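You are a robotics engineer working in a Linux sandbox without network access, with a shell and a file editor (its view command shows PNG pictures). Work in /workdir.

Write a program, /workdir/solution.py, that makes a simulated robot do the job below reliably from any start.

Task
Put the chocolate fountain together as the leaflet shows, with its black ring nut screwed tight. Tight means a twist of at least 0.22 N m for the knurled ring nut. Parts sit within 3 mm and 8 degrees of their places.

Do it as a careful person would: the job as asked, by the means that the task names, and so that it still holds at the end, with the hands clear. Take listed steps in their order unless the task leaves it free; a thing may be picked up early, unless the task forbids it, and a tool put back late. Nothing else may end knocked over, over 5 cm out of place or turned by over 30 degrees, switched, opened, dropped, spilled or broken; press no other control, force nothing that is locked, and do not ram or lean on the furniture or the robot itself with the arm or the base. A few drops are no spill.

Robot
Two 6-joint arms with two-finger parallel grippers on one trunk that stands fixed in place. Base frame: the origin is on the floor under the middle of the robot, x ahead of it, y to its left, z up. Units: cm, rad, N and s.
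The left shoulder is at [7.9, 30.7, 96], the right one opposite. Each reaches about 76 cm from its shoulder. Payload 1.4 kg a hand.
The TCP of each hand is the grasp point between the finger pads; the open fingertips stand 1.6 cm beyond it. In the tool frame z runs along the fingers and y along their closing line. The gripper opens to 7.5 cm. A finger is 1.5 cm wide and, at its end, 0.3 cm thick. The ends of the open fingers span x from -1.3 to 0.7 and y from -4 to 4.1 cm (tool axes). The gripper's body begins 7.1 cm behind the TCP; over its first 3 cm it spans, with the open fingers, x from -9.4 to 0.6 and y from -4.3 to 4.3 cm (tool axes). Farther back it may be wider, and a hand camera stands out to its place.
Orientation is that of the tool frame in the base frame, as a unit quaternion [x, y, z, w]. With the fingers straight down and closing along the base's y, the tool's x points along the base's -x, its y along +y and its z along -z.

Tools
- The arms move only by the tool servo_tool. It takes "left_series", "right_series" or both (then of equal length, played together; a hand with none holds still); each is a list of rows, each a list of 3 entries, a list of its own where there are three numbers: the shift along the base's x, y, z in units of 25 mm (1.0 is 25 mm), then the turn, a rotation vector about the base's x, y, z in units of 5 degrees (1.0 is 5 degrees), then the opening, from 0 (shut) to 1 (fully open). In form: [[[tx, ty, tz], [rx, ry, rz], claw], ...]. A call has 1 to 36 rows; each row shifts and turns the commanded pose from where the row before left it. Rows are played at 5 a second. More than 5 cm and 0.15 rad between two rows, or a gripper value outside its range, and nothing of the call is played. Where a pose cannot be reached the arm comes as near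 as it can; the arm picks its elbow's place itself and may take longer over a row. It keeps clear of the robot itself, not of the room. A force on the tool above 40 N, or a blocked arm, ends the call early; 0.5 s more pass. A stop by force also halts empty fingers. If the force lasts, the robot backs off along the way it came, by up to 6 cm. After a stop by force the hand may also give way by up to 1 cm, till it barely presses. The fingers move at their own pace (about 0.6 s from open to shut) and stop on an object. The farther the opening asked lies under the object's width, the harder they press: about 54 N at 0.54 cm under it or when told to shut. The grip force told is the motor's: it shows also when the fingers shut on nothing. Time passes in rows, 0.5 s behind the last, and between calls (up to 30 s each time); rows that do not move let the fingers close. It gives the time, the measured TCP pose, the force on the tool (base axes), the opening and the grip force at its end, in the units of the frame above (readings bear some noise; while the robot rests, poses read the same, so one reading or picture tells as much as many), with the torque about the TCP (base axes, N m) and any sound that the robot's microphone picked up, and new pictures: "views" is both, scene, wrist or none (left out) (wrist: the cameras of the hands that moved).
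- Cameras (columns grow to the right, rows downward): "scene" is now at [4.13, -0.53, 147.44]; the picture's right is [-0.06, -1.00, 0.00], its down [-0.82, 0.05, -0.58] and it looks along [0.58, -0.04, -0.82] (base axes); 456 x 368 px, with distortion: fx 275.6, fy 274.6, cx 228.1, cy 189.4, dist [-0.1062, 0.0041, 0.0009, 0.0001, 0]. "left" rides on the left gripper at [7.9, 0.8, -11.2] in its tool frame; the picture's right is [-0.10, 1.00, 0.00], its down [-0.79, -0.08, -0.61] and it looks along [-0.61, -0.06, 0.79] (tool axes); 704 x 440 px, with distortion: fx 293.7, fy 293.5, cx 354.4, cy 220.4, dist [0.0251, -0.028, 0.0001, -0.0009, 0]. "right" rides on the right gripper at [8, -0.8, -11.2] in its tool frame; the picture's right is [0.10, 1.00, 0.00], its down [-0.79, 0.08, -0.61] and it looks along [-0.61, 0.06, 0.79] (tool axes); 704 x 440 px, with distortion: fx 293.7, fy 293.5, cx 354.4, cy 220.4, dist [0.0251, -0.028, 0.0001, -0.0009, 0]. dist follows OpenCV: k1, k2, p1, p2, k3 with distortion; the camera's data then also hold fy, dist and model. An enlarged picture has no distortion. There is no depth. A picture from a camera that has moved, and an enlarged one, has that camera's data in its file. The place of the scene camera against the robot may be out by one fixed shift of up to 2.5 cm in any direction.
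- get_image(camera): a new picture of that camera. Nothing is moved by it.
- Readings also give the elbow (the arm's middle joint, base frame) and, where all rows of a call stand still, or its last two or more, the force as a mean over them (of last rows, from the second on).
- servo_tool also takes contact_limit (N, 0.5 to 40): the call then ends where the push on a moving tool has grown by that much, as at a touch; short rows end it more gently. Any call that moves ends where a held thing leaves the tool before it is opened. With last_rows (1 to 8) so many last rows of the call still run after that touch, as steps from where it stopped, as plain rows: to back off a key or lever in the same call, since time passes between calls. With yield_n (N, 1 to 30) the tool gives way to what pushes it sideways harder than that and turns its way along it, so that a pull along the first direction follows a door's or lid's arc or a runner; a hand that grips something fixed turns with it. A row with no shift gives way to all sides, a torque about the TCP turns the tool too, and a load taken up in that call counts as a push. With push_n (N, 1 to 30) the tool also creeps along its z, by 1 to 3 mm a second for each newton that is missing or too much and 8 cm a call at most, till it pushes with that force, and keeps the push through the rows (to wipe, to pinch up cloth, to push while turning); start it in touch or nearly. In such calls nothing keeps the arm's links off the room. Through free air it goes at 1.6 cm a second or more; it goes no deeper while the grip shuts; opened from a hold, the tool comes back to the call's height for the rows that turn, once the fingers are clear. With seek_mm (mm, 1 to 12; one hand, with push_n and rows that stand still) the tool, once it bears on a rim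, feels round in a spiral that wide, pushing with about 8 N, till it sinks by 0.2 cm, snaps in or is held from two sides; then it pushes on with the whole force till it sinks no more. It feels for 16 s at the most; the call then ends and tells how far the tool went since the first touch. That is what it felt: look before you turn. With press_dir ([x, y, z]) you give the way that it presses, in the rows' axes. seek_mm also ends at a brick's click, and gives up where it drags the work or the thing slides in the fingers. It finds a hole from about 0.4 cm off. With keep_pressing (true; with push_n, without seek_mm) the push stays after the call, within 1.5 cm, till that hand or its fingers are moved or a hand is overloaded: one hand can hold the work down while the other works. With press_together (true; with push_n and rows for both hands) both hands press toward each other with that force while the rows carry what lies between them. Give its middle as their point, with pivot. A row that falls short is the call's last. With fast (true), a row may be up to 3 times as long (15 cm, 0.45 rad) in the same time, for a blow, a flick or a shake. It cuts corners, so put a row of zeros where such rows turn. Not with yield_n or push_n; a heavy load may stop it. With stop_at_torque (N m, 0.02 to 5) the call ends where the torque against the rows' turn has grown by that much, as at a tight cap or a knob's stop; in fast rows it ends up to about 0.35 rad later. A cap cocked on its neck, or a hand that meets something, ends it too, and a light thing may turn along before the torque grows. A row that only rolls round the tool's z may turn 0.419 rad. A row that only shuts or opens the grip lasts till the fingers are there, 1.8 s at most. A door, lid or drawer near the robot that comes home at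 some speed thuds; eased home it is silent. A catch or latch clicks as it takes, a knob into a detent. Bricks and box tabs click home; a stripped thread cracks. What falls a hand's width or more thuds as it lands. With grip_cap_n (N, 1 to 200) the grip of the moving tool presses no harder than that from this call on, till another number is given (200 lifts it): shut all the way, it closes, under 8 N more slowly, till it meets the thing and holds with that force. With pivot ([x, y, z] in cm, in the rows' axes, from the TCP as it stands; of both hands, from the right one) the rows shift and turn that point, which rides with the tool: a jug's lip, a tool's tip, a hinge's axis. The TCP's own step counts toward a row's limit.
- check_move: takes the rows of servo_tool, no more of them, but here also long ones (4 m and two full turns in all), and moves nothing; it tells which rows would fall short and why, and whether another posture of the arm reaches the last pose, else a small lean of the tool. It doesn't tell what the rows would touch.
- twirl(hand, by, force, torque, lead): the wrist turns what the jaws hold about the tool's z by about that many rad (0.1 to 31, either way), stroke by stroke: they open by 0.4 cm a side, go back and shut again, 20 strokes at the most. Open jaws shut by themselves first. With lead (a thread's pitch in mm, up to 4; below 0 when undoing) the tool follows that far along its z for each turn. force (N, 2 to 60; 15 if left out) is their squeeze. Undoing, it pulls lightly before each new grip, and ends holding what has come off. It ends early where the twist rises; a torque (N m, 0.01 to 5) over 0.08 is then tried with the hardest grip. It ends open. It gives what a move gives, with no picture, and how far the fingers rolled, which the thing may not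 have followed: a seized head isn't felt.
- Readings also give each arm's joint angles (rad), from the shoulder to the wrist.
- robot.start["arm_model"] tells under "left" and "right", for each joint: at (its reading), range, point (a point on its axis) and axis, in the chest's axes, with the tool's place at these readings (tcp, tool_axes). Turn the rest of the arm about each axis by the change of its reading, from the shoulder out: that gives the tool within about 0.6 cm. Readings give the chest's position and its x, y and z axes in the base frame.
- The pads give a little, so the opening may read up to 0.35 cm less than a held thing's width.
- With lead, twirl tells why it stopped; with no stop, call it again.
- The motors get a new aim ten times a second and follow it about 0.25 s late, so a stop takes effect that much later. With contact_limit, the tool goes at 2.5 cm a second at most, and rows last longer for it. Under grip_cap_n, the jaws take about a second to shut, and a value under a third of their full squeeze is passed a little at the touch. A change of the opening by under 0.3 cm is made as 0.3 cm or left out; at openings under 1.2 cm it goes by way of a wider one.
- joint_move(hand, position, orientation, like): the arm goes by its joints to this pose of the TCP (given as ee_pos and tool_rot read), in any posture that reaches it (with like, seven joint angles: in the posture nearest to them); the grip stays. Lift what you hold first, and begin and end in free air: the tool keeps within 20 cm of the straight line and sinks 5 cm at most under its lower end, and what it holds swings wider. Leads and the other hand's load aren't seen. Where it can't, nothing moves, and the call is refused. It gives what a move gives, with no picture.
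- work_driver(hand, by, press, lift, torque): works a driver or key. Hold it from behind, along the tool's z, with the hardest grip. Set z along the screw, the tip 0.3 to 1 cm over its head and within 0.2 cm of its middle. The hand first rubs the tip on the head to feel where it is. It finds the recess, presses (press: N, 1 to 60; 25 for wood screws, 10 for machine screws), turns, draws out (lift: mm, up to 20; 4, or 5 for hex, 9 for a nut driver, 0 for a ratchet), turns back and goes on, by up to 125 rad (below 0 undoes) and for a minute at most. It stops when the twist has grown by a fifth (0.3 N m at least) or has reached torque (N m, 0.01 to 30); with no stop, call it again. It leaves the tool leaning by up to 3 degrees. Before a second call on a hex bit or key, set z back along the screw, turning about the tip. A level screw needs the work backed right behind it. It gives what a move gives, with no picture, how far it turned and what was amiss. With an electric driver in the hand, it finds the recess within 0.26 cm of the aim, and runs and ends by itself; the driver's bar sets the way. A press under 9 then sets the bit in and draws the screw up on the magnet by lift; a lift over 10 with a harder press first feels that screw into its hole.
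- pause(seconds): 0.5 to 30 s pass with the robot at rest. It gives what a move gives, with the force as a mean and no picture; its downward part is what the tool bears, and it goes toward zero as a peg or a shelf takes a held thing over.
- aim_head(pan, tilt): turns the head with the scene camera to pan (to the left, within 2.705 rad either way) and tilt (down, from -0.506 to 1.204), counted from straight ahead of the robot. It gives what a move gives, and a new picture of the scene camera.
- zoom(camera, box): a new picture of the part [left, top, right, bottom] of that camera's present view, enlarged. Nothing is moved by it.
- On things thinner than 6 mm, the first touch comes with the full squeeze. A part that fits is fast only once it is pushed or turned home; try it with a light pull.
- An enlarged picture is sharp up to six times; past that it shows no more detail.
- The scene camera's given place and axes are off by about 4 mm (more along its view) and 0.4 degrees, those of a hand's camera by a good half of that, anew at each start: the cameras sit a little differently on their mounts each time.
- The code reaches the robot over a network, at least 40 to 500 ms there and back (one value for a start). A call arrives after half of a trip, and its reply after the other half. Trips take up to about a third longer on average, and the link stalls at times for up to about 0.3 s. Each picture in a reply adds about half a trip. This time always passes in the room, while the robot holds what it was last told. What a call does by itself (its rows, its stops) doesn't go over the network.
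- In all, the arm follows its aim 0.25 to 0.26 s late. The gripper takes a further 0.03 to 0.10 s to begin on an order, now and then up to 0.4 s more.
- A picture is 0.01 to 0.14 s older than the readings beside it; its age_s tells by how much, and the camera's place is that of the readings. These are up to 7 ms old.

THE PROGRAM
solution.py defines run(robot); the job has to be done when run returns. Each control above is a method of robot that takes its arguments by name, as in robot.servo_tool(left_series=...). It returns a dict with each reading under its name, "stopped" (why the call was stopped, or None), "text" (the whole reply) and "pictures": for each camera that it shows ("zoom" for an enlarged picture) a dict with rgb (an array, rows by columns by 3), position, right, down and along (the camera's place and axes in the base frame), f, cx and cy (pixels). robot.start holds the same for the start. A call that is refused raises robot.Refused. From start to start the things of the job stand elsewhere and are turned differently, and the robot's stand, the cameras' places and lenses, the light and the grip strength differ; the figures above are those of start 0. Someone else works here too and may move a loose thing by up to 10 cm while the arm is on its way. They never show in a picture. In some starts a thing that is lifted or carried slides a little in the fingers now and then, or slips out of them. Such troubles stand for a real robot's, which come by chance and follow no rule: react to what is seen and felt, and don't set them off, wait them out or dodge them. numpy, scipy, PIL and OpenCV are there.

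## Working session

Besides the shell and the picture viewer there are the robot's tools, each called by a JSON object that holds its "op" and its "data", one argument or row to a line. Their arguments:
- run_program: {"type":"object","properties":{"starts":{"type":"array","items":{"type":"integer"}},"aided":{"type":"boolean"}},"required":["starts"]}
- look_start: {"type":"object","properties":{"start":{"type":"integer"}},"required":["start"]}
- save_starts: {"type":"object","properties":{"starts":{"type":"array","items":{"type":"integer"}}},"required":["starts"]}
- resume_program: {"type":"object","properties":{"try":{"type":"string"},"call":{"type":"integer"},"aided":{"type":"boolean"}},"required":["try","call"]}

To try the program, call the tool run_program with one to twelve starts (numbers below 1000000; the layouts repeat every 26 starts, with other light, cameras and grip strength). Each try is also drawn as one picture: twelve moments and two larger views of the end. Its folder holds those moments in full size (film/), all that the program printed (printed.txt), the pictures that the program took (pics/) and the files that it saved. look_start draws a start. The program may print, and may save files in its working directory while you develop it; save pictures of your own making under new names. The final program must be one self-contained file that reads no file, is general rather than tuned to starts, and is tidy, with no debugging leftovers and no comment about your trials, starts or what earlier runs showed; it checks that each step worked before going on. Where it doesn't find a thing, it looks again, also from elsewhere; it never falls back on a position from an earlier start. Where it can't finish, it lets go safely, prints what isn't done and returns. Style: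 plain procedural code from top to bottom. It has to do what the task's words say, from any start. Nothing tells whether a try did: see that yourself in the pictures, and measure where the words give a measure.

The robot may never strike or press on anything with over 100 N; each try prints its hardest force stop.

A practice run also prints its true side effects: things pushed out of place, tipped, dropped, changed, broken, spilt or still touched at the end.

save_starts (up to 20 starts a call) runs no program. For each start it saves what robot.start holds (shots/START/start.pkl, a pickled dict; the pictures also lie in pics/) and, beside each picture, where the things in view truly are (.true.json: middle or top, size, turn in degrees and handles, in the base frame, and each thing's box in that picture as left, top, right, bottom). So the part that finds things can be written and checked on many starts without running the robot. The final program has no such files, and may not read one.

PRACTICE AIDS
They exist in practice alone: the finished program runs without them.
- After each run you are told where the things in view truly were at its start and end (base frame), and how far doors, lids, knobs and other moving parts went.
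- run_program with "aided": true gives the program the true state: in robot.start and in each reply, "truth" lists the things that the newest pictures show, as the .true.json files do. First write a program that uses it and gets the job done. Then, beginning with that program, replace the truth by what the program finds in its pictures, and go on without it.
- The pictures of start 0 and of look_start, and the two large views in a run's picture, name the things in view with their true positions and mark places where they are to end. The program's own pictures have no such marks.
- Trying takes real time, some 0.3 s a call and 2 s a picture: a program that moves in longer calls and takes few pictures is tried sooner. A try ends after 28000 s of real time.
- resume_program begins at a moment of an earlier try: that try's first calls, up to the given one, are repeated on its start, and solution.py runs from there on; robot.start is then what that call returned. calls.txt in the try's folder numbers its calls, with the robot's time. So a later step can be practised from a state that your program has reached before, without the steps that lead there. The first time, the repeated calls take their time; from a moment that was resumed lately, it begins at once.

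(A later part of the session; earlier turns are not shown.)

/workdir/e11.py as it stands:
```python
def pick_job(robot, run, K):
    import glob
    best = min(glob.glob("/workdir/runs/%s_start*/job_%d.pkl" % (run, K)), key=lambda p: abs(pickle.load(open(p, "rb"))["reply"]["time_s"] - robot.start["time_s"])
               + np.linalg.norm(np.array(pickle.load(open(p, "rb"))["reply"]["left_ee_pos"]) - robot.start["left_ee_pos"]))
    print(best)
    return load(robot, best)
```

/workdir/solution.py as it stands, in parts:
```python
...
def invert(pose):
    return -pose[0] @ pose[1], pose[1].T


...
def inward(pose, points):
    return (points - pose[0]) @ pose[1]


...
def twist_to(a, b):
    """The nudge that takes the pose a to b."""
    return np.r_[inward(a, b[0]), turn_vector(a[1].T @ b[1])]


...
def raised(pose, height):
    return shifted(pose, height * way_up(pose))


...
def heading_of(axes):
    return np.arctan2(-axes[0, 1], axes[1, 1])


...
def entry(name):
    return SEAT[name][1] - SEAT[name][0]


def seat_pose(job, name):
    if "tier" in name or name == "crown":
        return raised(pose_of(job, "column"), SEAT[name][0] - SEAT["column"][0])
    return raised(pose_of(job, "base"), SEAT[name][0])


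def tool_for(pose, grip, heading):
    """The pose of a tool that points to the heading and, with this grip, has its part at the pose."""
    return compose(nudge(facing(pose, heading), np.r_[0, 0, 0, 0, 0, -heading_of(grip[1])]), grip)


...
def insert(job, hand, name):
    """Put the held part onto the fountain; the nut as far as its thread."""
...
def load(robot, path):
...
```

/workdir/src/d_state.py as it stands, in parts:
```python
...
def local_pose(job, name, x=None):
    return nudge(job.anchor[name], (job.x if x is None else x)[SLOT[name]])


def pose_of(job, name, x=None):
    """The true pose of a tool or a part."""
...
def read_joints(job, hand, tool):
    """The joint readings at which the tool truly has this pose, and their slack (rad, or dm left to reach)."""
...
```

```bash
cd /workdir; sed -n 409,424p runs/068_start184/log.txt | cut -c1-220; grep -n " 66[0-3]\.\| 65[89]\." runs/068_start184/calls.txt | cut -c1-420 | head; ls runs/068_start184/dbg | sed -n 125,136p; cat src/z_dev.py | sed -n 1,109p
```

```text
  653 carry merit 1.33 heading 0.76
  653 travel right height 109 short -0.1 ends -0.4 4.1 
  660 look 128 r: large s0.51 n285 odd0.2 d0.00 0.0deg 
  660 in hand [-0. -0. -0.] [-0. -0.  0.]
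  660 look 129 s: colum s0.62 n71 odd0.7 d0.04 0.1deg 
           nut s0.43 n73 odd0.6 d0.02 0.1deg 
           basin s0.83 n287 odd0.3 d0.05 0.0deg 
           base s0.61 n69 odd0.5 d0.01 0.1deg 
           large s0.80 n105 odd0.9 d0.28 0.1deg 
  660 look 130 r: large s0.52 n268 odd0.2 d0.00 0.1deg 
           colum s0.42 n34 odd0.0 d0.10 0.5deg REJECTED
  660 off [ 0.22 -0.06 14.04]
  662 TROUBLE 
  662 SAVED t662
  662 travel right height 108 short -1.8 ends 4.1 6.0 
  668 look 131 s: basin s0.88 n411 odd0.3 d0.03 0.0deg 
434:434 659.5 s servo_tool
435:435 659.6 s zoom
436:436 660.0 s zoom
437:437 660.5 s zoom
438:438 662.1 s servo_tool
063.jpg
063.pkl
064.jpg
064.pkl
065.jpg
065.pkl
066.jpg
066.pkl
067.jpg
067.pkl
068.jpg
068.pkl


import os, pickle, time, traceback
NAMES = {"fountain base": "base", "fountain basin": "basin", "knurled ring nut": "nut", "fountain auger": "auger", "fountain column": "column",
         "large fountain tier": "large tier", "medium fountain tier": "medium tier", "small fountain tier": "small tier", "fountain crown": "crown"}
DBG = dict(n=0, moves=False, truth={})


LOG = []


def log(*words, end="\n"):
    with open("log.txt", "a") as f:
        f.write(" ".join(str(w) for w in words) + end)


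def note(job, *words):
    log("%5.0f" % job.reply["time_s"], *words)
    if words[0] == "TROUBLE":
        save(job, "t%d" % job.reply["time_s"])
    if words[0] in ("TROUBLE", "FINAL"):
        print("%5.0f" % job.reply["time_s"], *words)


def note_step(job, hand, name, goal, tag=""):
    t = twist_to(facing(goal, 0), facing(pose_of(job, name), 0))
    note(job, "   step" + tag, np.round(t[:3], 2).tolist(), "%.1fdeg" % np.degrees(np.hypot(*t[3:5])), job.reply.get(hand + "_mean force"))


def summary(job):
    print("sim %.0f s, looks %d" % (job.reply["time_s"], DBG["n"]))


def note_move(job, hand, last, rows):
    DBG["calls"] = DBG.get("calls", 0) + 1
    if DBG["moves"] or job.reply["stopped"]:
        e = twist_to(last, job.read[hand])
        note(job, "   move", hand[0], rows, np.round(job.read[hand][0] - last[0], 2), np.round(np.degrees(e[3:]), 1), job.reply[hand + "_contact_force"], job.reply["stopped"] or "")
    for line in job.reply["text"].split("\n"):
        if not line.startswith(("time_s", "left_", "right_", "chest", "head", "left joints", "right joints")) and line.strip():
            note(job, "   TEXT", line[:200])


def note_grip(job, name, grip):
    real = invert(local_pose(job, name))
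    real = compose(facing((np.zeros(3), np.eye(3)), heading_of(grip[1]) - heading_of(real[1])), real)
    note(job, "in hand", np.round(real[0] - grip[0], 2), np.round(np.degrees(turn_vector(real[1] @ grip[1].T)), 1))


def note_match(job, camera, name, view, match, others, ok):
    if not match["count"]:
        return
    key = id(view)
    if DBG.get("key") is not view:
        DBG["n"] += 1
        DBG["key"] = view
        im = (255 * (view["rgb"] / 255) ** 0.8).astype(np.uint8)[..., ::-1].copy()
        im[view["mask"] > 0] = im[view["mask"] > 0] * 0.75 + np.array([50, 0, 0])
        DBG["im"] = im
        os.makedirs("dbg", exist_ok=True)
        pickle.dump(dict(camera=camera, pose=view["pose"], focal=view["focal"], centre=view["centre"], rgb=cv2.imencode(".png", view["rgb"])[1], mask=cv2.imencode(".png", view["mask"])[1],
                         parts={n: pose_of(job, n) for n in job.anchor}, parent=dict(job.parent), name=name, guess=job.was, others=others), open("dbg/%03d.pkl" % DBG["n"], "wb"))
        log("%5.0f" % job.reply["time_s"], "look %d %s:" % (DBG["n"], camera[0]), end="")
    else:
        log("          ", end="")
    for u in visible_edges(name, match["pose"], view, others, 8)[1]:
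        cv2.circle(DBG["im"], (int(u[0] * 16), int(u[1] * 16)), 14, (0, 255, 0) if ok else (0, 0, 255), -1, cv2.LINE_AA, 4)
    os.makedirs("dbg", exist_ok=True)
    cv2.imwrite("dbg/%03d.jpg" % DBG["n"], DBG["im"])
    t = twist_to(job.was, match["pose"])
    log(" %s s%.2f n%d odd%.1f d%.2f %.1fdeg %s" % (name[:5], match["score"], match["count"], job.odd, np.linalg.norm(t[:3]), np.degrees(np.linalg.norm(t[3:5])), "" if ok else "REJECTED"))


def check_found(job):
    T = {NAMES[t["name"]]: t for t in job.robot.get_image(camera="scene").get("truth", []) if t["name"] in NAMES}
    E = {n: on_axis(pose_of(job, n), HEIGHT[n] / 2) - T[n]["centre"] for n in T if n in job.anchor}
    if E:
        m = np.median(list(E.values()), 0)
        note(job, "FOUND off", np.round(m, 1), *["%s %.1f%s" % (n[:5], np.linalg.norm(e - m), "/t%.0f-%d" % (np.degrees(angle(pose_of(job, n)[1][:, 2], UP)), T[n]["tilt"]) if T[n]["tilt"] or angle(pose_of(job, n)[1][:, 2], UP) > .03 else "") for n, e in E.items()])


def save(job, tag):
    d = dict(vars(job))
    d.pop("robot")
    d["lens"] = {k: {a: b for a, b in v.items() if a not in ("image", "rgb")} for k, v in d["lens"].items()}
    pickle.dump(d, open("job_%s.pkl" % tag.replace(" ", ""), "wb"))
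    note(job, "SAVED", tag)


def load(robot, path):
    job = SimpleNamespace(robot=robot, **pickle.load(open(path, "rb")))
    if "left_ee_pos" in robot.start:
        take_readings(job, robot.start)
    job.fumbled = getattr(job, "fumbled", None)
    job.tried = []
    job.failed_at = getattr(job, "failed_at", [])
    job.spots = [s[0] if isinstance(s, tuple) else s for s in job.spots]
    job.seen_at = getattr(job, "seen_at", dict(job.joints))
    return job


def truths(job):
    out = {NAMES[t["name"]]: t for t in job.robot.get_image(camera="scene")["truth"] if t["name"] in NAMES}
    note(job, "TRUTH", *["%s %s t%s y%s" % (n[:5], t["centre"], t["tilt"], t["yaw"]) for n, t in out.items() if n == "base" or job.parent[n]])
    return out


def rep(job, hand, tag, name="nut"):
    note(job, tag, "h %.3f" % heading_of(pose_of(job, hand)[1]), np.round(inward(seat_pose(job, name), pose_of(job, name)[0]), 2), job.reply.get(hand + "_mean force", job.reply[hand + "_contact_force"]), job.reply[hand + "_torque"], job.width[hand])
```

```bash
cd /workdir; sed -n 1,75p runs/068_start186/log.txt | cut -c1-200; cat runs/068_start186/printed.txt | head
```

```text
    9 SAVED 10
    9 base hit 0.69 [41.9 -2.6 75.6]
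    9 look 1 s: base s0.67 n468 odd0.4 d0.17 0.2deg 
    9 hits basin 0.80 (45,19 t0) nut 0.44 (26,18 t20) auger 0.52 (43,-36 t0) colum 0.48 (61,-35 t0) large 0.53 (53,-21 t0) large 0.36 (52,-21 t7) large 0.31 (44,-3 t5) mediu 0.56 (27,-22 t1) small 0.3
    9 look 2 s: basin s0.89 n495 odd0.2 d0.11 0.2deg 
    9 look 3 s: mediu s0.65 n274 odd0.4 d0.27 0.2deg 
    9 look 4 s: large s0.63 n286 odd0.3 d0.21 0.5deg 
    9 look 5 s: auger s0.54 n224 odd0.8 d0.47 0.4deg 
    9 look 6 s: colum s0.60 n149 odd0.7 d0.45 0.3deg 
    9 look 7 s: nut s0.42 n148 odd0.7 d0.24 6.7deg 
    9 look 8 s: small s0.51 n190 odd0.3 d0.14 1.0deg 
    9 look 9 s: crown s0.29 n153 odd0.0 d0.61 9.2deg REJECTED
    9 look 10 s: crown s0.69 n150 odd0.5 d0.37 0.8deg 
    9 hits
    9 travel left height 100 short -2.0 ends 6.0 6.0 
   48 look 11 l: base s0.51 n181 odd2.4 d2.23 4.8deg 
           basin s0.80 n177 odd1.1 d0.63 0.2deg 
           large s0.35 n72 odd0.0 d0.12 0.2deg REJECTED
           mediu s0.46 n82 odd0.5 d0.05 0.1deg 
           small s0.23 n41 odd0.0 d0.04 0.0deg REJECTED
           colum s0.31 n25 odd0.0 d0.42 0.1deg REJECTED
   48 travel left height 100 short -2.0 ends 6.0 6.0 
   54 look 12 s: base s0.66 n468 odd0.4 d0.06 0.1deg 
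   54 travel right height 100 short -2.0 ends 6.0 6.0 
   59 look 13 r: base s0.64 n214 odd2.1 d1.93 2.9deg 
           basin s0.69 n140 odd1.7 d0.93 0.2deg 
           large s0.50 n134 odd0.3 d0.05 0.0deg 
           colum s0.43 n47 odd1.8 d0.40 0.2deg 
   59 travel right height 100 short -2.0 ends 6.0 6.0 
   65 look 14 s: base s0.67 n468 odd0.3 d0.07 0.0deg 
   65 loose basin [ 3.47 21.55 -5.18] 0.2 deg
   65 TAKE basin left tilt 0.41 heading -0.68 [45.3 18.9 76.6]
   65 travel left height 90 short -2.0 ends 6.0 6.0 
   71 look 15 l: basin s0.72 n418 odd1.3 d0.65 0.4deg 
   74 look 16 l: basin s0.68 n397 odd1.2 d0.23 0.1deg 
   79 grip 0.21 57.2
   80 look 17 l: basin s0.61 n314 odd0.6 d0.19 0.6deg 
   80 in hand [0.34 0.13 0.01] [ 0.8 -0.  -0. ]
   80 carry merit 2.00 heading -0.94
   80 travel left height 91 short 0.1 ends 0.6 4.0 
   85 look 18 l: basin s0.53 n323 odd0.4 d0.03 0.1deg 
   85 in hand [-0.   -0.01  0.01] [ 0.1 -0.   0. ]
   85 look 19 s: base s0.53 n59 odd1.0 d0.03 0.1deg 
           basin s0.56 n30 odd0.0 d0.17 0.2deg REJECTED
   85 look 20 l: basin s0.52 n320 odd0.3 d0.01 0.1deg 
           base s0.54 n95 odd1.0 d0.34 0.4deg 
   85 off [0.28 0.04 6.41]
   90    step [-0.13, 0.11, 4.38] 0.2deg [0.7, -0.18, -0.9]
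   92    step [-0.01, -0.03, 4.05] 0.3deg [0.14, 0.13, -0.95]
   93    step [-0.01, -0.02, 3.64] 0.2deg [-0.49, 0.99, -1.38]
   94    step [-0.02, -0.1, 3.25] 0.2deg [-0.04, -0.12, -0.67]
   94 look 21 s: base s0.53 n22 odd0.0 d0.03 0.0deg REJECTED
           basin s0.48 n22 odd0.0 d0.08 0.1deg REJECTED
   94 look 22 l: basin s0.57 n321 odd0.7 d0.02 0.1deg 
           base s0.62 n164 odd1.1 d0.10 0.2deg 
   94 off [ 0.07 -0.13  3.22]
   96    step [-0.01, -0.11, 2.85] 0.1deg [0.07, -0.61, -0.88]
   98    step [-0.08, 0.01, 2.39] 0.2deg [-0.47, 0.86, -1.1]
   99    step [-0.0, -0.01, 2.13] 0.2deg [-0.27, -0.21, -0.73]
  100    step [-0.01, 0.06, 1.76] 0.3deg [0.12, 0.11, -1.23]
  101    step [-0.03, 0.02, 1.29] 0.2deg [-0.3, 0.41, -0.76]
  103    step [-0.02, 0.0, 0.88] 0.2deg [-0.31, 0.09, -0.16]
  104    step [-0.03, 0.03, 0.46] 0.3deg [0.13, -0.62, -1.2]
  105    step [-0.05, 0.03, 0.12] 0.3deg [0.62, -0.88, -0.55]
  106    step [-0.0, 0.01, 0.02] 0.2deg [-0.28, -0.31, 1.64]
  108    step [-0.01, -0.0, -0.01] 0.2deg [-1.04, 0.61, 2.99]
  109 pressed 0.73 at -0.01  [0.66, -1.31, -0.31]
  112 look 23 l: basin s0.67 n358 odd0.6 d0.14 0.2deg 
           base s0.56 n162 odd1.7 d0.09 0.4deg 
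  112 travel left height 90 short 0.1 ends 3.4 6.0 
  121 look 24 s: base s0.56 n145 odd1.4 d0.14 0.2deg 
           basin s0.71 n472 odd0.9 d0.05 0.2deg 
  121 SEATED basin [ 0.02 -0.03  0.07] 0.1 deg
  121 SAVED 9
  121 look 25 s: basin s0.72 n470 odd0.3 d0.04 0.1deg 
  995 FINAL basin -0.02 nut 0.03 auger 0.01 colum -0.01 large 0.01 mediu -0.04 small -0.03 crown 0.00
The fountain is together and its nut is tight.
sim 995 s, looks 177
```

```bash
cd /workdir; python build.py dev >/dev/null; cat > tmp/q.py <<'EOF'
import pickle, numpy as np, sys
sys.path.insert(0,'.')
import solution as S
from types import SimpleNamespace
job = SimpleNamespace(robot=None, **pickle.load(open('runs/068_start184/job_t662.pkl','rb')))
print(job.reply['text'])
name='large tier'; hand='right'
seat=S.seat_pose(job,name)
print('part off', S.inward(seat,S.pose_of(job,name)[0]), 'entry', S.entry(name))
print('tool', S.pose_of(job,hand)[0], S.heading_of(S.pose_of(job,hand)[1]))
hover=S.raised(seat,min(14.04,S.entry(name)+2.5))
tool=S.tool_for(hover,S.invert(S.local_pose(job,name)),S.heading_of(S.pose_of(job,hand)[1]))
print('goal',tool[0], S.twist_to(S.pose_of(job,hand),tool))
print(S.read_joints(job,hand,tool), job.joints[hand])
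EOF
python tmp/q.py; cat src/d_state.py
```

```text
time_s: 662.1
left_ee_pos: [15.9, 58.41, 105.31]
left_tool_rot: [-0.542, 0.821, 0.102, 0.151]
left_contact_force: [-1.1, 0.1, 0.2]
left_mean force: [0.26, 0.19, -0.13]
left_torque: [-0.01, 0.05, 0.02]
left_grip_width: 7.51
left_gripper_force: 0.0
left_joint angles: [-1.237, -0.026, 0.0, 1.559, 1.243, 1.55, -0.068]
left_elbow: [6.38, 31.3, 122.41]
right_ee_pos: [50.0, 10.17, 103.33]
right_tool_rot: [-0.314, 0.833, 0.166, 0.423]
right_contact_force: [6.5, 4.8, 1.3]
right_mean force: [4.67, 4.66, 1.84]
right_torque: [-0.09, 0.06, 0.02]
right_grip_width: 4.16
right_gripper_force: 55.0
right_joint angles: [0.74, 0.641, 0.0, 1.021, 0.538, 1.574, 0.017]
right_elbow: [19.09, -18.0, 117.2]
right joints allow a turn about the tool's z of: [1.92, -2.094]
chest position: [0.02, -0.0, 96.02]
chest axes: [[1.0, 0.0, 0.0], [0.0, 1.0, 0.0], [0.0, 0.0, 1.0]]
head pan, tilt: [0.126, 0.89]
part off [ 0.48008216  0.17133836 15.21086822] entry 11.1
tool [ 49.46176463  11.32062637 104.93157946] 0.7636376745346494
goal [ 49.29080274  10.98396253 103.34694281] [ 1.51075916 -0.12585058  0.59616457 -0.00158091  0.03918059  0.00229396]
(array([ 7.36693953e-01,  6.50426709e-01,  7.98637872e-01,  5.47435371e-01,
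       -6.41771712e-04,  1.63978964e-02]), np.float64(0.2993189359096673)) [ 0.73993696  0.63935957  0.78012211  0.53778125 -0.0044456   0.01670805]


# ---------------------------------------------------------------- what is known of arms and parts

# One Kalman filter holds six joint offsets and a shift for each arm, and a nudge for each part.
SLOT = {hand: slice(9 * i, 9 * i + 9) for i, hand in enumerate(HANDS)}
SLOT |= {name: slice(18 + 6 * i, 24 + 6 * i) for i, name in enumerate(PROFILE)}
ARM_ERROR = np.array([0.03] * 6 + [0.5] * 3)
ARM_DRIFT = np.array([0.004] * 6 + [0.07] * 3)


def new_job(robot):
    size = SLOT["crown"].stop
    job = SimpleNamespace(robot=robot, x=np.zeros(size), cov=np.zeros((size, size)), anchor={}, parent={},
                          read={}, joints={}, width={}, claw={hand: 1.0 for hand in HANDS}, lens={}, table=None,
                          calibrated=set(), spots=[], taken=None, fumbled=None, failed_at=[], tried=[])
    take_readings(job, robot.start)
    job.seen_at = dict(job.joints)
    for camera, picture in robot.start["pictures"].items():
        view = make_view(picture)
        mount = compose(invert(job.read[camera]), view["pose"]) if camera in HANDS else view["pose"]
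        job.lens[camera] = view | dict(pose=mount)
    doubt_world(job, 1.4)
    return job


def doubt_world(job, amount):
    """Allow for the scene camera being off by about so much, which shifts all that it sees alike."""
    shift = np.zeros((len(job.x), 3))
    for hand in HANDS:
        shift[SLOT[hand]][6:] = np.eye(3)
    for name in job.anchor:
        if job.parent[name] is None:
            shift[SLOT[name]][:3] = job.anchor[name][1].T
    job.cov += amount ** 2 * shift @ shift.T


def take_readings(job, reply):
    job.reply = reply
    for hand in HANDS:
        job.read[hand] = np.array(reply[hand + "_ee_pos"]), Rotation.from_quat(reply[hand + "_tool_rot"]).as_matrix()
        job.joints[hand], job.width[hand] = arm_joints(hand, job.read[hand])[0], reply[hand + "_grip_width"]


def put(job, name, parent, pose, spread):
    """Start afresh with a part: its pose on its parent (a hand, the base or None) and the covariance of that."""
    job.anchor[name], job.parent[name] = pose, parent
    job.x[SLOT[name]] = job.cov[SLOT[name]] = job.cov[:, SLOT[name]] = 0
    job.cov[SLOT[name], SLOT[name]] = spread


def forget(job, name):
    del job.anchor[name], job.parent[name]


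def loosen(job, name, across, along, lean, spin=0.0, height=0.0):
    """Allow for a part having moved by about so much."""
    job.cov[SLOT[name], SLOT[name]] += doubt(across, along, lean, spin, height)


def local_pose(job, name, x=None):
    return nudge(job.anchor[name], (job.x if x is None else x)[SLOT[name]])


def pose_of(job, name, x=None):
    """The true pose of a tool or a part."""
    x = job.x if x is None else x
    if name in HANDS:
        return shifted(arm_chain(name, job.joints[name] + x[SLOT[name]][:6])[1], x[SLOT[name]][6:])
    if job.parent[name] is None:
        return local_pose(job, name, x)
    return compose(pose_of(job, job.parent[name], x), local_pose(job, name, x))


def eye_of(job, camera, x=None):
    mount = job.lens[camera]["pose"]
    return compose(pose_of(job, camera, x), mount) if camera in HANDS else mount


def read_joints(job, hand, tool):
    """The joint readings at which the tool truly has this pose, and their slack (rad, or dm left to reach)."""
    error = job.x[SLOT[hand]]
    q, spare = arm_joints(hand, shifted(tool, -error[6:]))
    q -= error[:6]
    wrist = (WRIST_LIMITS - np.abs(q[3:])).min() * np.cos(q[4])
    return q, min(spare / 10, (q[2] - 0.2) / 2, 2.7 - q[2], q[1] + 1.0, wrist)


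def reading(job, hand, tool):
    """The pose that is read when the tool truly has this one."""
    return arm_chain(hand, read_joints(job, hand, tool)[0])[1]


def held_by(job, hand):
    return next((name for name, parent in job.parent.items() if parent == hand), None)


def assembly(job):
    """The base and what sits on it, from the top down."""
    return [name for name in PROFILE if name == "base" or job.parent.get(name) == "base"][::-1]


def jostle(job):
    """Allow for the base having been pushed a little, and for the parts on it having shifted in their play."""
    loosen(job, "base", 0.2, 0.02, 0.001)
    for name in assembly(job)[:-2]:
        loosen(job, name, 0.1 if "tier" in name else 0.01, 0.01, 0.005)


def sensitivity(job, camera, name):
    """How the part's pose before the camera changes with the filter's state."""
    def relative(x):
        return compose(invert(eye_of(job, camera, x)), pose_of(job, name, x))

    jacobian, now = np.zeros((6, len(job.x))), relative(job.x)
    for key in {camera, name, job.parent[name]} & set(SLOT):
        for i in range(SLOT[key].start, SLOT[key].stop):
            jacobian[:, i] = twist_to(now, relative(job.x + 1e-4 * (np.arange(len(job.x)) == i))) / 1e-4
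    return jacobian


def spread_of(job, camera, name):
    jacobian = sensitivity(job, camera, name)
    return jacobian @ job.cov @ jacobian.T + doubt(0.02, 0.02, 0.003, 0.003)


def sighting(match, eye, name):
    """The pose before the camera that a match gives, and its covariance with the errors that all its edges share."""
    sight = match["middle"] - inward(match["pose"], eye[0])
    error = match["error"] + doubt(0.015, 0.015, 0.004, 0.02, match["middle"][2])
    error[:3, :3] += np.outer(sight, sight) * (0.002 ** 2 + (0.25 / match["size"]) ** 2)
    if name == "auger":
        screw = np.r_[0, 0, FLIGHT["pitch"] / (2 * np.pi), 0, 0, 1]
        error += np.outer(screw, screw) * 0.2 ** 2
    if name == "column" and inward(match["pose"], eye[0])[2] < HEIGHT[name] + 2:
        error[2, 2] += 0.3 ** 2  # without its dark mouth, little tells how high it stands
    return compose(invert(eye), nudge(match["pose"], match["rest"])), error


def absorb(job, camera, name, seen, error):
    """Update the filter with a sighting, unless it lies too far from what is known."""
    before = job.x.copy()
    for _ in range(3):
        jacobian = sensitivity(job, camera, name)
        surprise = twist_to(pose_of(job, name), compose(eye_of(job, camera), seen)) + jacobian @ (job.x - before)
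        weight = np.linalg.inv(jacobian @ job.cov @ jacobian.T + error)
        gain = job.cov @ jacobian.T @ weight
        job.x = before + gain @ surprise
    job.odd = np.sqrt(surprise @ weight @ surprise)  #dbg
    if surprise @ weight @ surprise > 6 ** 2:
        job.x = before
        return False
    job.cov -= gain @ jacobian @ job.cov
    job.cov = (job.cov + job.cov.T) / 2
    return True


# ---------------------------------------------------------------- looking

def outline(name, pose):
    """Points round the rims of a part."""
    circle = ring(np.linspace(0, 2 * np.pi, 16, endpoint=False))
    corners = [(RADIUS[name], 2), (RADIUS[name], 12), (1, 0), (0.5, HEIGHT[name])] if name == "auger" else PROFILE[name]
    return outward(pose, np.concatenate([corner[0] * circle + corner[1] * UP for corner in corners]))


def mask_arms(job, camera, view):
    cube = box((-1, 1), (-1, 1), (-1, 1)).reshape(-1, 3)
    for hand in HANDS:
        tool, blocks = pose_of(job, hand), hand_blocks(job.width[hand]).reshape(-1, 8, 3)
        shapes = [outward(tool, block[:, None] + 0.25 * cube) for block in blocks[:3 if camera == hand else None]]
        if camera != hand:
            error = job.x[SLOT[hand]]
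            places = arm_chain(hand, job.joints[hand] + error[:6])[0] + error[6:]
            shapes += [places[i:i + 2, None] + 3.2 * cube for i in range(3)]
        for points in (shape.reshape(-1, 3) for shape in shapes):
            if inward(view["pose"], points)[:, 2].min() > (0 if camera == hand else 2):
                pixels = np.clip(project(view | dict(dist=np.zeros(5)) if camera == hand else view, points), -2e4, 2e4)
                cv2.fillConvexPoly(view["mask"], cv2.convexHull(pixels.astype(np.int32)), 1)


def enlarge(job, camera, corner, size):
    """An enlarged view of a part of the picture, with the arms masked out."""
    reply = job.robot.zoom(camera=camera, box=[int(round(v)) for v in np.r_[corner, corner + size]])
    view = make_view(reply["pictures"]["zoom"]) | dict(pose=eye_of(job, camera))
    mask_arms(job, camera, view)
    return view


def snapshot(job, camera, points):
    """An enlarged view of these points; None if they lie outside the picture."""
    lens, eye = job.lens[camera], eye_of(job, camera)
    full = np.array(lens["mask"].shape[::-1])
    pixels = project(lens, points[inward(eye, points)[:, 2] > 2], eye)
    if not ((pixels > 0) & (pixels < full)).all(1).any():
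        return None
    low, high = np.maximum(pixels.min(0), 0), np.minimum(pixels.max(0), full)
    size = full * np.clip(((high - low) / full).max(), 1 / 6 if camera == "scene" else 0.4, 1)
    return enlarge(job, camera, np.clip((low + high - size) / 2, 0, full - size), size)


def neighbours(job, name, eye):
    """The parts that may stand between the eye and this one, posed in its frame."""
    def cone(part):
        ray = on_axis(pose_of(job, part), HEIGHT[part] / 2) - eye
        return unit(ray), np.arctan2(np.hypot(RADIUS[part], HEIGHT[part] / 2), 0.8 * np.linalg.norm(ray))

    back, (sight, width) = invert(pose_of(job, name)), cone(name)
    return {other: compose(back, pose_of(job, other)) for other in job.anchor
            if other != name and angle(sight, cone(other)[0]) < width + cone(other)[1]}


def look(job, camera, names, framed=None, least=0.3):
    """Take a picture of the framed parts and learn from it where the named ones are. Gives those that were found."""
    for hand in HANDS:
        # The farther an arm is from where it was last seen, the less its known errors hold.
        moved = np.linalg.norm(job.joints[hand] - job.seen_at[hand])
        job.cov[SLOT[hand], SLOT[hand]] += np.diag(ARM_DRIFT ** 2) * min(moved, 1.5)
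    job.seen_at = dict(job.joints)
    points = []
    for name in framed or names:
        margin = 0.5 + 2 * np.sqrt(np.diag(spread_of(job, camera, name))[:3].max())
        points += [outline(name, pose_of(job, name)) + margin * way for way in np.r_[np.eye(3), -np.eye(3)]]
    view = snapshot(job, camera, np.concatenate(points))
    found = []
    for name in names if view else []:
        view["pose"] = eye_of(job, camera)
        others = neighbours(job, name, view["pose"][0])
        match = locate(name, pose_of(job, name), view, others, spread_of(job, camera, name))
        job.odd, job.was = 0, pose_of(job, name)  #dbg
        clear = match["score"] > least and match["count"] >= 35
        if clear and absorb(job, camera, name, *sighting(match, view["pose"], name)):
            found.append(name)
        note_match(job, camera, name, view, match, others, name in found)  #dbg
    return found
```

```bash
cd /workdir; cat build.py; sed -n 428,440p runs/068_start184/calls.txt; cat > e21.py <<'EOF'
EOF
python build.py dev e11.py 'def run(robot):
    def show(tag, r):
        print(tag, r["time_s"], r["right_ee_pos"], r["right_joint angles"], r.get("right_mean force"), r["right_contact_force"], r.get("stopped"))
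    show("start", robot.start)
    print(robot.start["text"][-400:])
    for i in range(3):
        show("pause", robot.pause(seconds=0.5))
    for i in range(3):
        show("down", robot.servo_tool(right_series=[[[0,0,-0.16],[0,0,0],0]]+[[[0,0,0],[0,0,0],0]]*2, views="none"))
    for i in range(2):
        show("up", robot.servo_tool(right_series=[[[0,0,0.16],[0,0,0],0]]+[[[0,0,0],[0,0,0],0]]*2, views="none"))
'
```

```text
"""build.py [dev|final] : joins src/*.py into solution.py"""
import sys,glob,re
def source(dev=True):
    s="".join(open(f).read() for f in sorted(glob.glob("/workdir/src/[a-y]_*.py")))
    if dev: return s+open("/workdir/src/z_dev.py").read()
    return "".join(l for l in s.splitlines(True) if "#dbg" not in l)
if __name__=="__main__":
    s=source(sys.argv[1]!="final")
    for a in sys.argv[2:]: s+="\n"+(open(a).read() if a.endswith(".py") else a)+"\n"
    compile(s,"solution.py","exec"); open("/workdir/solution.py","w").write(s)
428 648.3 s servo_tool
429 649.4 s servo_tool
430 651.0 s servo_tool
431 652.6 s servo_tool
432 652.6 s zoom
433 652.9 s zoom
434 659.5 s servo_tool
435 659.6 s zoom
436 660.0 s zoom
437 660.5 s zoom
438 662.1 s servo_tool
439 667.8 s servo_tool
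440 667.8 s zoom
```

{"op": "resume_program", "data": {
  "try": "068_start184",
  "call": 434
}}

```text
start 184: the program ran to its end; ended at 669 s after 8 calls; force stops 0; side effects: wj tier large is still touched; picture: runs/069_start184/film.png
truly, at the start (base frame, cm): fountain base middle [49.0, 10.1, 78.3], turned -61.0 degrees; fountain basin middle [59.9, 36.3, 76.7], turned 28.0 degrees; fountain auger middle [56.8, -29.0, 82.8], turned -94.0 degrees; fountain column middle [70.3, -24.3, 83.1], turned -175.0 degrees; large fountain tier middle [66.7, -12.5, 77.1], turned -94.0 degrees; medium fountain tier middle [46.2, -9.8, 77.1], turned 85.0 degrees; small fountain tier middle [39.3, -28.4, 76.9], turned 146.0 degrees; fountain crown middle [40.7, 44.9, 76.6], turned -126.0 degrees; knurled ring nut middle [43.4, 33.1, 75.8], turned 77.0 degrees; green peg board middle [55.8, -21.4, 75.3], turned -94.0 degrees; green draining board middle [56.3, 39.7, 74.5], turned -79.0 degrees
truly, at the end (base frame, cm): fountain base middle [49.0, 10.1, 78.3], turned -61.0 degrees; fountain basin middle [49.3, 10.1, 81.9], turned 4.0 degrees; fountain auger middle [49.3, 10.2, 88.0], turned -58.0 degrees; fountain column middle [49.3, 10.2, 88.3], turned -137.0 degrees; large fountain tier middle [50.0, 10.7, 101.5], turned -79.0 degrees; medium fountain tier middle [46.2, -9.8, 77.1], turned 85.0 degrees; small fountain tier middle [39.3, -28.4, 76.9], turned 146.0 degrees; fountain crown middle [40.7, 44.9, 76.6], turned -126.0 degrees; knurled ring nut middle [49.3, 10.2, 81.4], turned 43.0 degrees; leaflet middle [86.2, 6.4, 87.3], turned -89.0 degrees; green draining board middle [56.3, 39.7, 74.5], turned -79.0 degrees; green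 peg board middle [55.8, -21.4, 75.3], turned -94.0 degrees
start 659.5 [50.08, 10.01, 102.23] [0.738, 0.707, 0.0, 0.909, 0.651, 1.58, 0.009] [1.57, 1.28, -1.03] [-2.3, -2.9, -3.8] None
: [1.57, 1.28, -1.03]
right_torque: [-0.01, 0.05, 0.0]
right_grip_width: 4.16
right_gripper_force: 55.1
right_joint angles: [0.738, 0.707, 0.0, 0.909, 0.651, 1.58, 0.009]
right_elbow: [20.1, -17.1, 116.13]
right joints allow a turn about the tool's z of: [2.094, -2.094]
chest position: [0.02, -0.0, 96.02]
chest axes: [[1.0, 0.0, 0.0], [0.0, 1.0, 0.0], [0.0, 0.0, 1.0]]
head pan, tilt: [0.126, 0.89]
pause 660.6 [50.18, 10.12, 102.62] [0.738, 0.707, 0.0, 0.899, 0.651, 1.58, 0.009] [-1.83, -1.72, -3.09] [-2.0, -1.7, -3.3] None
pause 661.6 [50.18, 10.12, 102.64] [0.738, 0.707, 0.0, 0.899, 0.651, 1.58, 0.009] [-1.71, -1.48, -3.35] [-1.3, -0.6, -3.8] None
pause 662.7 [50.18, 10.13, 102.66] [0.738, 0.707, 0.0, 0.897, 0.651, 1.58, 0.009] [-1.35, -1.4, -3.03] [-1.6, -0.5, -2.4] None
down 663.9 [50.35, 10.26, 103.22] [0.738, 0.7, 0.0, 0.901, 0.634, 1.58, 0.009] [2.62, 2.49, 0.21] [1.8, 0.8, 0.2] None
down 665.0 [50.32, 10.29, 102.88] [0.74, 0.696, 0.0, 0.92, 0.618, 1.58, 0.009] [2.6, 2.75, 0.56] [2.3, 2.0, -0.1] None
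down 666.2 [50.31, 10.31, 102.54] [0.74, 0.691, 0.0, 0.942, 0.6, 1.58, 0.009] [2.91, 2.42, 0.71] [1.1, 1.7, 0.0] None
up 667.3 [50.26, 10.24, 102.59] [0.74, 0.689, 0.0, 0.941, 0.604, 1.58, 0.009] [-1.47, -1.39, -2.28] [-0.5, -0.8, -2.0] None
up 668.5 [50.33, 10.32, 103.46] [0.74, 0.691, 0.0, 0.911, 0.621, 1.58, 0.009] [-2.16, -1.91, -2.75] [-0.2, -1.2, -0.7] None
```

```bash
cd /workdir; sed -n 76,112p runs/068_start186/log.txt | cut -c1-200; python build.py final; awk 'length>120' solution.py; grep -n -i "truth\|open(\|dbg\|pickle\|note(" solution.py; wc -l solution.py; python -m pyflakes solution.py 2>&1 | head; cp solution.py tmp/final_070.py; rm -rf tmp/src_070; cp -r src tmp/src_070
```

```text
           base s0.59 n129 odd1.0 d0.05 0.2deg 
  121 look 26 s: nut s0.45 n155 odd1.5 d0.78 10.7deg 
  121 look 27 s: auger s0.53 n222 odd0.4 d0.28 0.1deg 
  121 look 28 s: colum s0.60 n149 odd0.8 d0.53 0.1deg 
  121 look 29 s: large s0.65 n289 odd0.3 d0.22 0.0deg 
  121 look 30 s: mediu s0.65 n274 odd0.0 d0.01 0.0deg 
  121 look 31 s: small s0.52 n190 odd0.1 d0.04 0.0deg 
  121 look 32 s: crown s0.69 n150 odd0.2 d0.16 0.0deg 
  121 loose nut [-15.48  19.85  -5.23] 13.7 deg
  121 TAKE nut left tilt 0.41 heading 0.04 [26.3 17.2 77. ]
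  121 travel left height 89 short -2.0 ends 6.0 6.0 
  131 look 33 l: nut s0.49 n268 odd1.3 d0.53 0.7deg 
  134 look 34 l: nut s0.55 n382 odd1.5 d0.25 0.7deg 
  140 grip 5.6 57.5
  141 look 35 l: nut s0.49 n356 odd0.2 d0.02 0.4deg 
  141 in hand [0.   0.02 0.  ] [-0.  -0.5  0. ]
  141 carry merit 1.35 heading -2.54
  141 travel left height 94 short -0.1 ends 0.3 4.1 
  152 look 36 l: nut s0.50 n360 odd0.1 d0.00 0.0deg 
  152 in hand [-0.  0. -0.] [ 0. -0.  0.]
  152 look 37 s: basin s0.41 n62 odd0.7 d0.03 0.1deg 
           base s0.16 n13 odd0.0 d0.02 0.1deg REJECTED
  152 look 38 l: nut s0.48 n192 odd0.7 d0.03 0.2deg 
           basin s0.75 n338 odd2.0 d0.69 0.7deg 
           base s0.51 n80 odd1.1 d0.05 0.1deg 
  152 off [-0.41  0.26  6.06]
  156    step [0.04, -0.01, 3.83] 0.3deg [1.69, -2.52, 0.15]
  157    step [0.0, -0.03, 3.55] 0.1deg [0.48, -0.46, 0.58]
  158    step [0.06, 0.01, 3.13] 0.0deg [1.17, -1.96, 0.44]
  158 look 39 s: basin s0.43 n38 odd0.3 d0.01 0.0deg 
           base s0.16 n14 odd0.0 d0.01 0.0deg REJECTED
  158 look 40 l: nut s0.50 n178 odd0.4 d0.01 0.0deg 
           basin s0.72 n287 odd1.2 d0.09 0.3deg 
           base s0.47 n125 odd1.0 d0.08 0.2deg 
  158 off [ 0.03 -0.08  3.1 ]
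  161    step [0.02, 0.0, 2.49] 0.2deg [0.59, -1.83, -0.04]
  162    step [0.05, -0.04, 2.29] 0.3deg [0.42, -0.68, 0.37]
1710 solution.py
python3.13: No module named pyflakes
```

```bash
cd /workdir; cat e11.py; python rs.py 068_start186 9; cat src/f_find.py | sed -n 95,211p; cat runs/067_start186/printed.txt | head -12
```

```text
def pick_job(robot, run, K):
    import glob
    best = min(glob.glob("/workdir/runs/%s_start*/job_%d.pkl" % (run, K)), key=lambda p: abs(pickle.load(open(p, "rb"))["reply"]["time_s"] - robot.start["time_s"])
               + np.linalg.norm(np.array(pickle.load(open(p, "rb"))["reply"]["left_ee_pos"]) - robot.start["left_ee_pos"]))
    print(best)
    return load(robot, best)
068_start186 9 120.9 ['83']
            picked.append(pose)
    hits = []
    for pose in picked:
        view = best_view(views, on_axis(pose, HEIGHT[name] / 2))
        match = locate(name, pose, view, {}, vague(name, pose))
        if name != "nut" or nut_is_black(view, match["pose"]):
            hits.append((min(match["score"], (3 if stands(match["pose"]) else 1.3) * match["worst"]), match["pose"]))
    return sorted((hit for hit in hits if hit[0] > 0.25), key=lambda hit: -hit[0])


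def confirm(job, camera, name, pose):
    """See from near whether a loose part is at about this pose. If not, it is forgotten."""
    leave_loose(job, name, pose)
    if not look(job, camera, [name], least=0.36):
        forget(job, name)


def search(job, camera, spots):
    """Look for the missing parts near the spots, the surest first. One that was fumbled may lie any way up."""
    views = survey(job, camera, spots)
    for efforts in ((0, 2), (1,)):
        hits = [(score - 0.06 * sum(np.linalg.norm(pose[0] - place) < 2 for place in job.failed_at), name, pose)
                for name in SEAT if name not in job.anchor for effort in efforts if effort < 2 or name == job.fumbled
                for score, pose in candidates(name, views, spots, effort)]
        note(job, "hits", *["%s %.2f (%.0f,%.0f t%.0f)" % (n[:5], s, *p[0][:2], np.degrees(angle(p[1][:, 2], UP))) for s, n, p in hits if s > 0.3][:12])  #dbg
        for _, name, pose in sorted(hits, key=lambda hit: -hit[0]):
            if name not in job.anchor and not overlaps(job, name, pose, views[0]["pose"][0]):
                confirm(job, camera, name, pose)


def base_in_sight(job):
    """Whether the base or its basin is seen. They are matched first, so that the looser parts cannot mislead."""
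    stack = assembly(job)
    return bool(set(stack[-2:]) & set(look(job, "scene", stack[-2:] + stack[:-2], least=0.36)))


def search_base(job, spots):
    """Look for the base near the spots, or for the basin once that covers it."""
    mark, rise = ("basin", SEAT["basin"][0]) if "basin" in assembly(job) else ("base", 0)
    last = job.anchor.get("base")
    for _, pose in candidates(mark, survey(job, "scene", spots), spots + rise * UP, 0):
        note(job, "base hit %.2f" % _, np.round(pose[0], 1))  #dbg
        leave_loose(job, "base", raised(pose, -rise))
        if base_in_sight(job):
            job.table = job.table or pose_of(job, "base")[0][2]
            return True
        leave_loose(job, "base", last or pose)
    return False


def aim_head(job, pan, tilt):
    take_readings(job, job.robot.aim_head(pan=pan, tilt=tilt))
    job.lens["scene"] = make_view(job.reply["pictures"]["scene"])
    doubt_world(job, 0.4)


def glances(job, hands=()):
    """Yield the scene camera as the head stands and turned a few other ways, then the hands' cameras over the table."""
    yield "scene"
    pan, tilt = job.robot.start["head pan, tilt"]
    for left, down in ((0.3, 0), (-0.3, 0), (0, -0.25), (0, 0)):
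        aim_head(job, pan + left, tilt + down)
        yield "scene"
    for hand in hands:
        for bearing in np.array([0.4, -0.3]) * SIDE[hand]:
            place = np.r_[(shoulder(hand) + 36 * ring(bearing))[:2], job.table + 30]
            tools = [(place, tool_axes(bearing - 0.3 * SIDE[hand], lean)) for lean in (0.2, 0.4, 0.6)]
            travel(job, hand, within_reach(job, hand, tools))
            yield hand
        park(job, hand)


def basin_fell_on_base(job):
    loose = "basin" in job.anchor and job.parent["basin"] is None
    return loose and np.hypot(*(pose_of(job, "basin")[0] - pose_of(job, "base")[0])[:2]) < 14


def find_base(job):
    """See that the base is where it was, else search for it."""
    if job.table:
        jostle(job)
        if base_in_sight(job) or basin_fell_on_base(job):
            return
    middle = np.array([shoulder("left")[0] + 40, 0, job.table or shoulder("left")[2] - 22])
    spots = np.concatenate([spots_near(middle + level * UP, 42) for level in ([0] if job.table else ladder(12, 4))])
    if not any(search_base(job, spots) for _ in glances(job)):
        raise Trouble("the base is not to be seen")
    if "basin" not in assembly(job):
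        job.spots += list(pose_of(job, "base")[0] + 5 * ring(np.arange(6) * np.pi / 3))


def find_parts(job, wanted):
    """See that the loose parts are where they were, else search the table for them."""
    last = {name: pose_of(job, name) for name in SEAT if name in job.anchor and job.parent[name] is None}
    for name, pose in last.items():
        if name != job.fumbled:
            confirm(job, "scene", name, pose)
            continue
        # It may have dropped into its seat.
        put(job, name, "base", (SEAT[name][0] * UP, np.eye(3)), doubt(0.08, 0.5, 0.02, 1.2 * (name in PATTERNED)))
        if not look(job, "scene", [name], least=0.42):
            forget(job, name)
    spots = spots_near(np.array([shoulder("left")[0] + 40, 0, job.table + 0.5]), 70)
    if job.fumbled:
        spots = np.r_[spots, on_axis(pose_of(job, "base"), 6.8) + 4.5 * ring(np.arange(6) * np.pi / 3)]
    for camera in glances(job, sorted(job.calibrated)):
        if SEAT.keys() - job.anchor.keys():
            search(job, camera, spots)
        if all(name in job.anchor or name != wanted and name in last for name in SEAT):
            break
    job.fumbled = None
    for hand in HANDS:
        park(job, hand)
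    for name in last.keys() - job.anchor.keys() - {wanted}:
        leave_loose(job, name, last[name])
    if wanted not in job.anchor:
        raise Trouble(f"the {wanted} is not to be seen")
nut: the left camera does not find the nut
nut: the left camera does not find the nut
nut: the left camera does not find the nut
nut: the left camera does not find the nut
nut: the left camera does not find the nut
nut: the left camera does not find the nut
nut: the left camera does not find the nut
nut: the left camera does not find the nut
Stopped, giving up on the nut. Not done: put the nut on, screw the nut tight, put the auger on, put the column on, put the large tier on, put the medium tier on, put the small tier on, put the crown on, check the finished fountain
```

```bash
cd /workdir; python build.py dev e11.py 'def run(robot):
    import copy
    job = pick_job(robot, "068", 9)
    review(job, "nut")
    hand, grip, heading, stop = plan_way(job, "nut", job.spots)
    job.claw[hand] = opening("nut") / 7.5
    tool = tool_for(pose_of(job, "nut"), grip, heading)
    travel(job, hand, within_reach(job, hand, [backed(tool, d) for d in (10, 7, 4)]))
    see_part(job, hand, "nut")
    good = pose_of(job, "nut")
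    print("good", np.round(good[0], 1), np.round(good[1][:, 2], 2))
    x, cov = job.x.copy(), job.cov.copy()
    mid = on_axis(good, 0.8)
    rng = np.random.default_rng(1)
    for k in range(14):
        lean = [0.12, 0.2, 0.25, 0.3, 0.35, 0.4, 0.5][k % 7]
        R = turn(lean * ring(rng.uniform(0, 6.3))) @ good[1] @ turn(rng.uniform(-.26, .26) * UP)
        job.x, job.cov = x.copy(), cov.copy()
        put(job, "nut", None, (mid + rng.normal(0, 0.3, 3) - 0.8 * R[:, 2], R), doubt(0.2, 0.2, 0.04, 0.05))
        try:
            see_part(job, hand, "nut")
            p = pose_of(job, "nut")
            print("lean %.2f found, err %.2f cm %.1f deg" % (lean, np.linalg.norm(p[0] - good[0]), np.degrees(angle(p[1][:, 2], good[1][:, 2]))))
        except Trouble as t:
            print("lean %.2f" % lean, t)
'
```

```text
(no output)
```

{"op": "resume_program", "data": {
  "try": "068_start186",
  "call": 83
}}

```text
start 186: the program ran to its end; ended at 147 s after 34 calls; force stops 0; side effects: none; picture: runs/070_start186/film.png
truly, at the start (base frame, cm): fountain base middle [41.1, -2.2, 78.3], turned -104.0 degrees; fountain basin middle [44.8, 19.2, 76.7], turned -95.0 degrees; fountain auger middle [41.7, -34.8, 82.8], turned -92.0 degrees; fountain column middle [60.9, -34.2, 82.1], turned -152.0 degrees; large fountain tier middle [52.9, -21.1, 77.1], turned -110.0 degrees; medium fountain tier middle [27.1, -21.7, 77.1], turned 145.0 degrees; small fountain tier middle [30.4, -40.4, 76.9], turned 125.0 degrees; fountain crown middle [29.9, 39.3, 76.6], turned -125.0 degrees; knurled ring nut middle [25.9, 17.6, 75.4], turned 43.0 degrees; green peg board middle [40.5, -27.3, 75.3], turned -92.0 degrees; green draining board middle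 [42.5, 27.5, 74.5], turned -95.0 degrees
truly, at the end (base frame, cm): fountain base middle [41.1, -2.2, 78.3], turned -104.0 degrees; fountain basin middle [41.5, -2.4, 81.9], turned -110.0 degrees; fountain auger middle [41.7, -34.8, 82.8], turned -92.0 degrees; fountain column middle [60.9, -34.2, 82.1], turned -152.0 degrees; large fountain tier middle [52.9, -21.1, 77.1], turned -110.0 degrees; medium fountain tier middle [27.1, -21.7, 77.1], turned 145.0 degrees; small fountain tier middle [30.4, -40.4, 76.9], turned 125.0 degrees; fountain crown middle [29.9, 39.3, 76.6], turned -125.0 degrees; knurled ring nut middle [25.9, 17.6, 75.4], turned 43.0 degrees; green draining board middle [42.5, 27.5, 74.5], turned -95.0 degrees
/workdir/runs/068_start186/job_9.pkl
good [26.2 17.3 76.9] [-0.23 -0.06  0.97]
lean 0.12 found, err 0.26 cm 2.5 deg
lean 0.20 found, err 0.05 cm 2.7 deg
lean 0.25 found, err 0.13 cm 3.4 deg
lean 0.30 found, err 0.05 cm 3.1 deg
lean 0.35 found, err 0.20 cm 10.5 deg
lean 0.40 found, err 0.03 cm 0.7 deg
lean 0.50 found, err 0.10 cm 3.2 deg
lean 0.12 found, err 0.20 cm 3.2 deg
lean 0.20 found, err 0.15 cm 3.7 deg
lean 0.25 found, err 0.06 cm 1.7 deg
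lean 0.30 found, err 0.07 cm 0.5 deg
lean 0.35 found, err 0.03 cm 2.4 deg
lean 0.40 found, err 0.03 cm 2.4 deg
lean 0.50 found, err 0.01 cm 3.0 deg
```

```bash
cd /workdir; python build.py final; cmp solution.py tmp/final_070.py && echo same
```

```text
same
```

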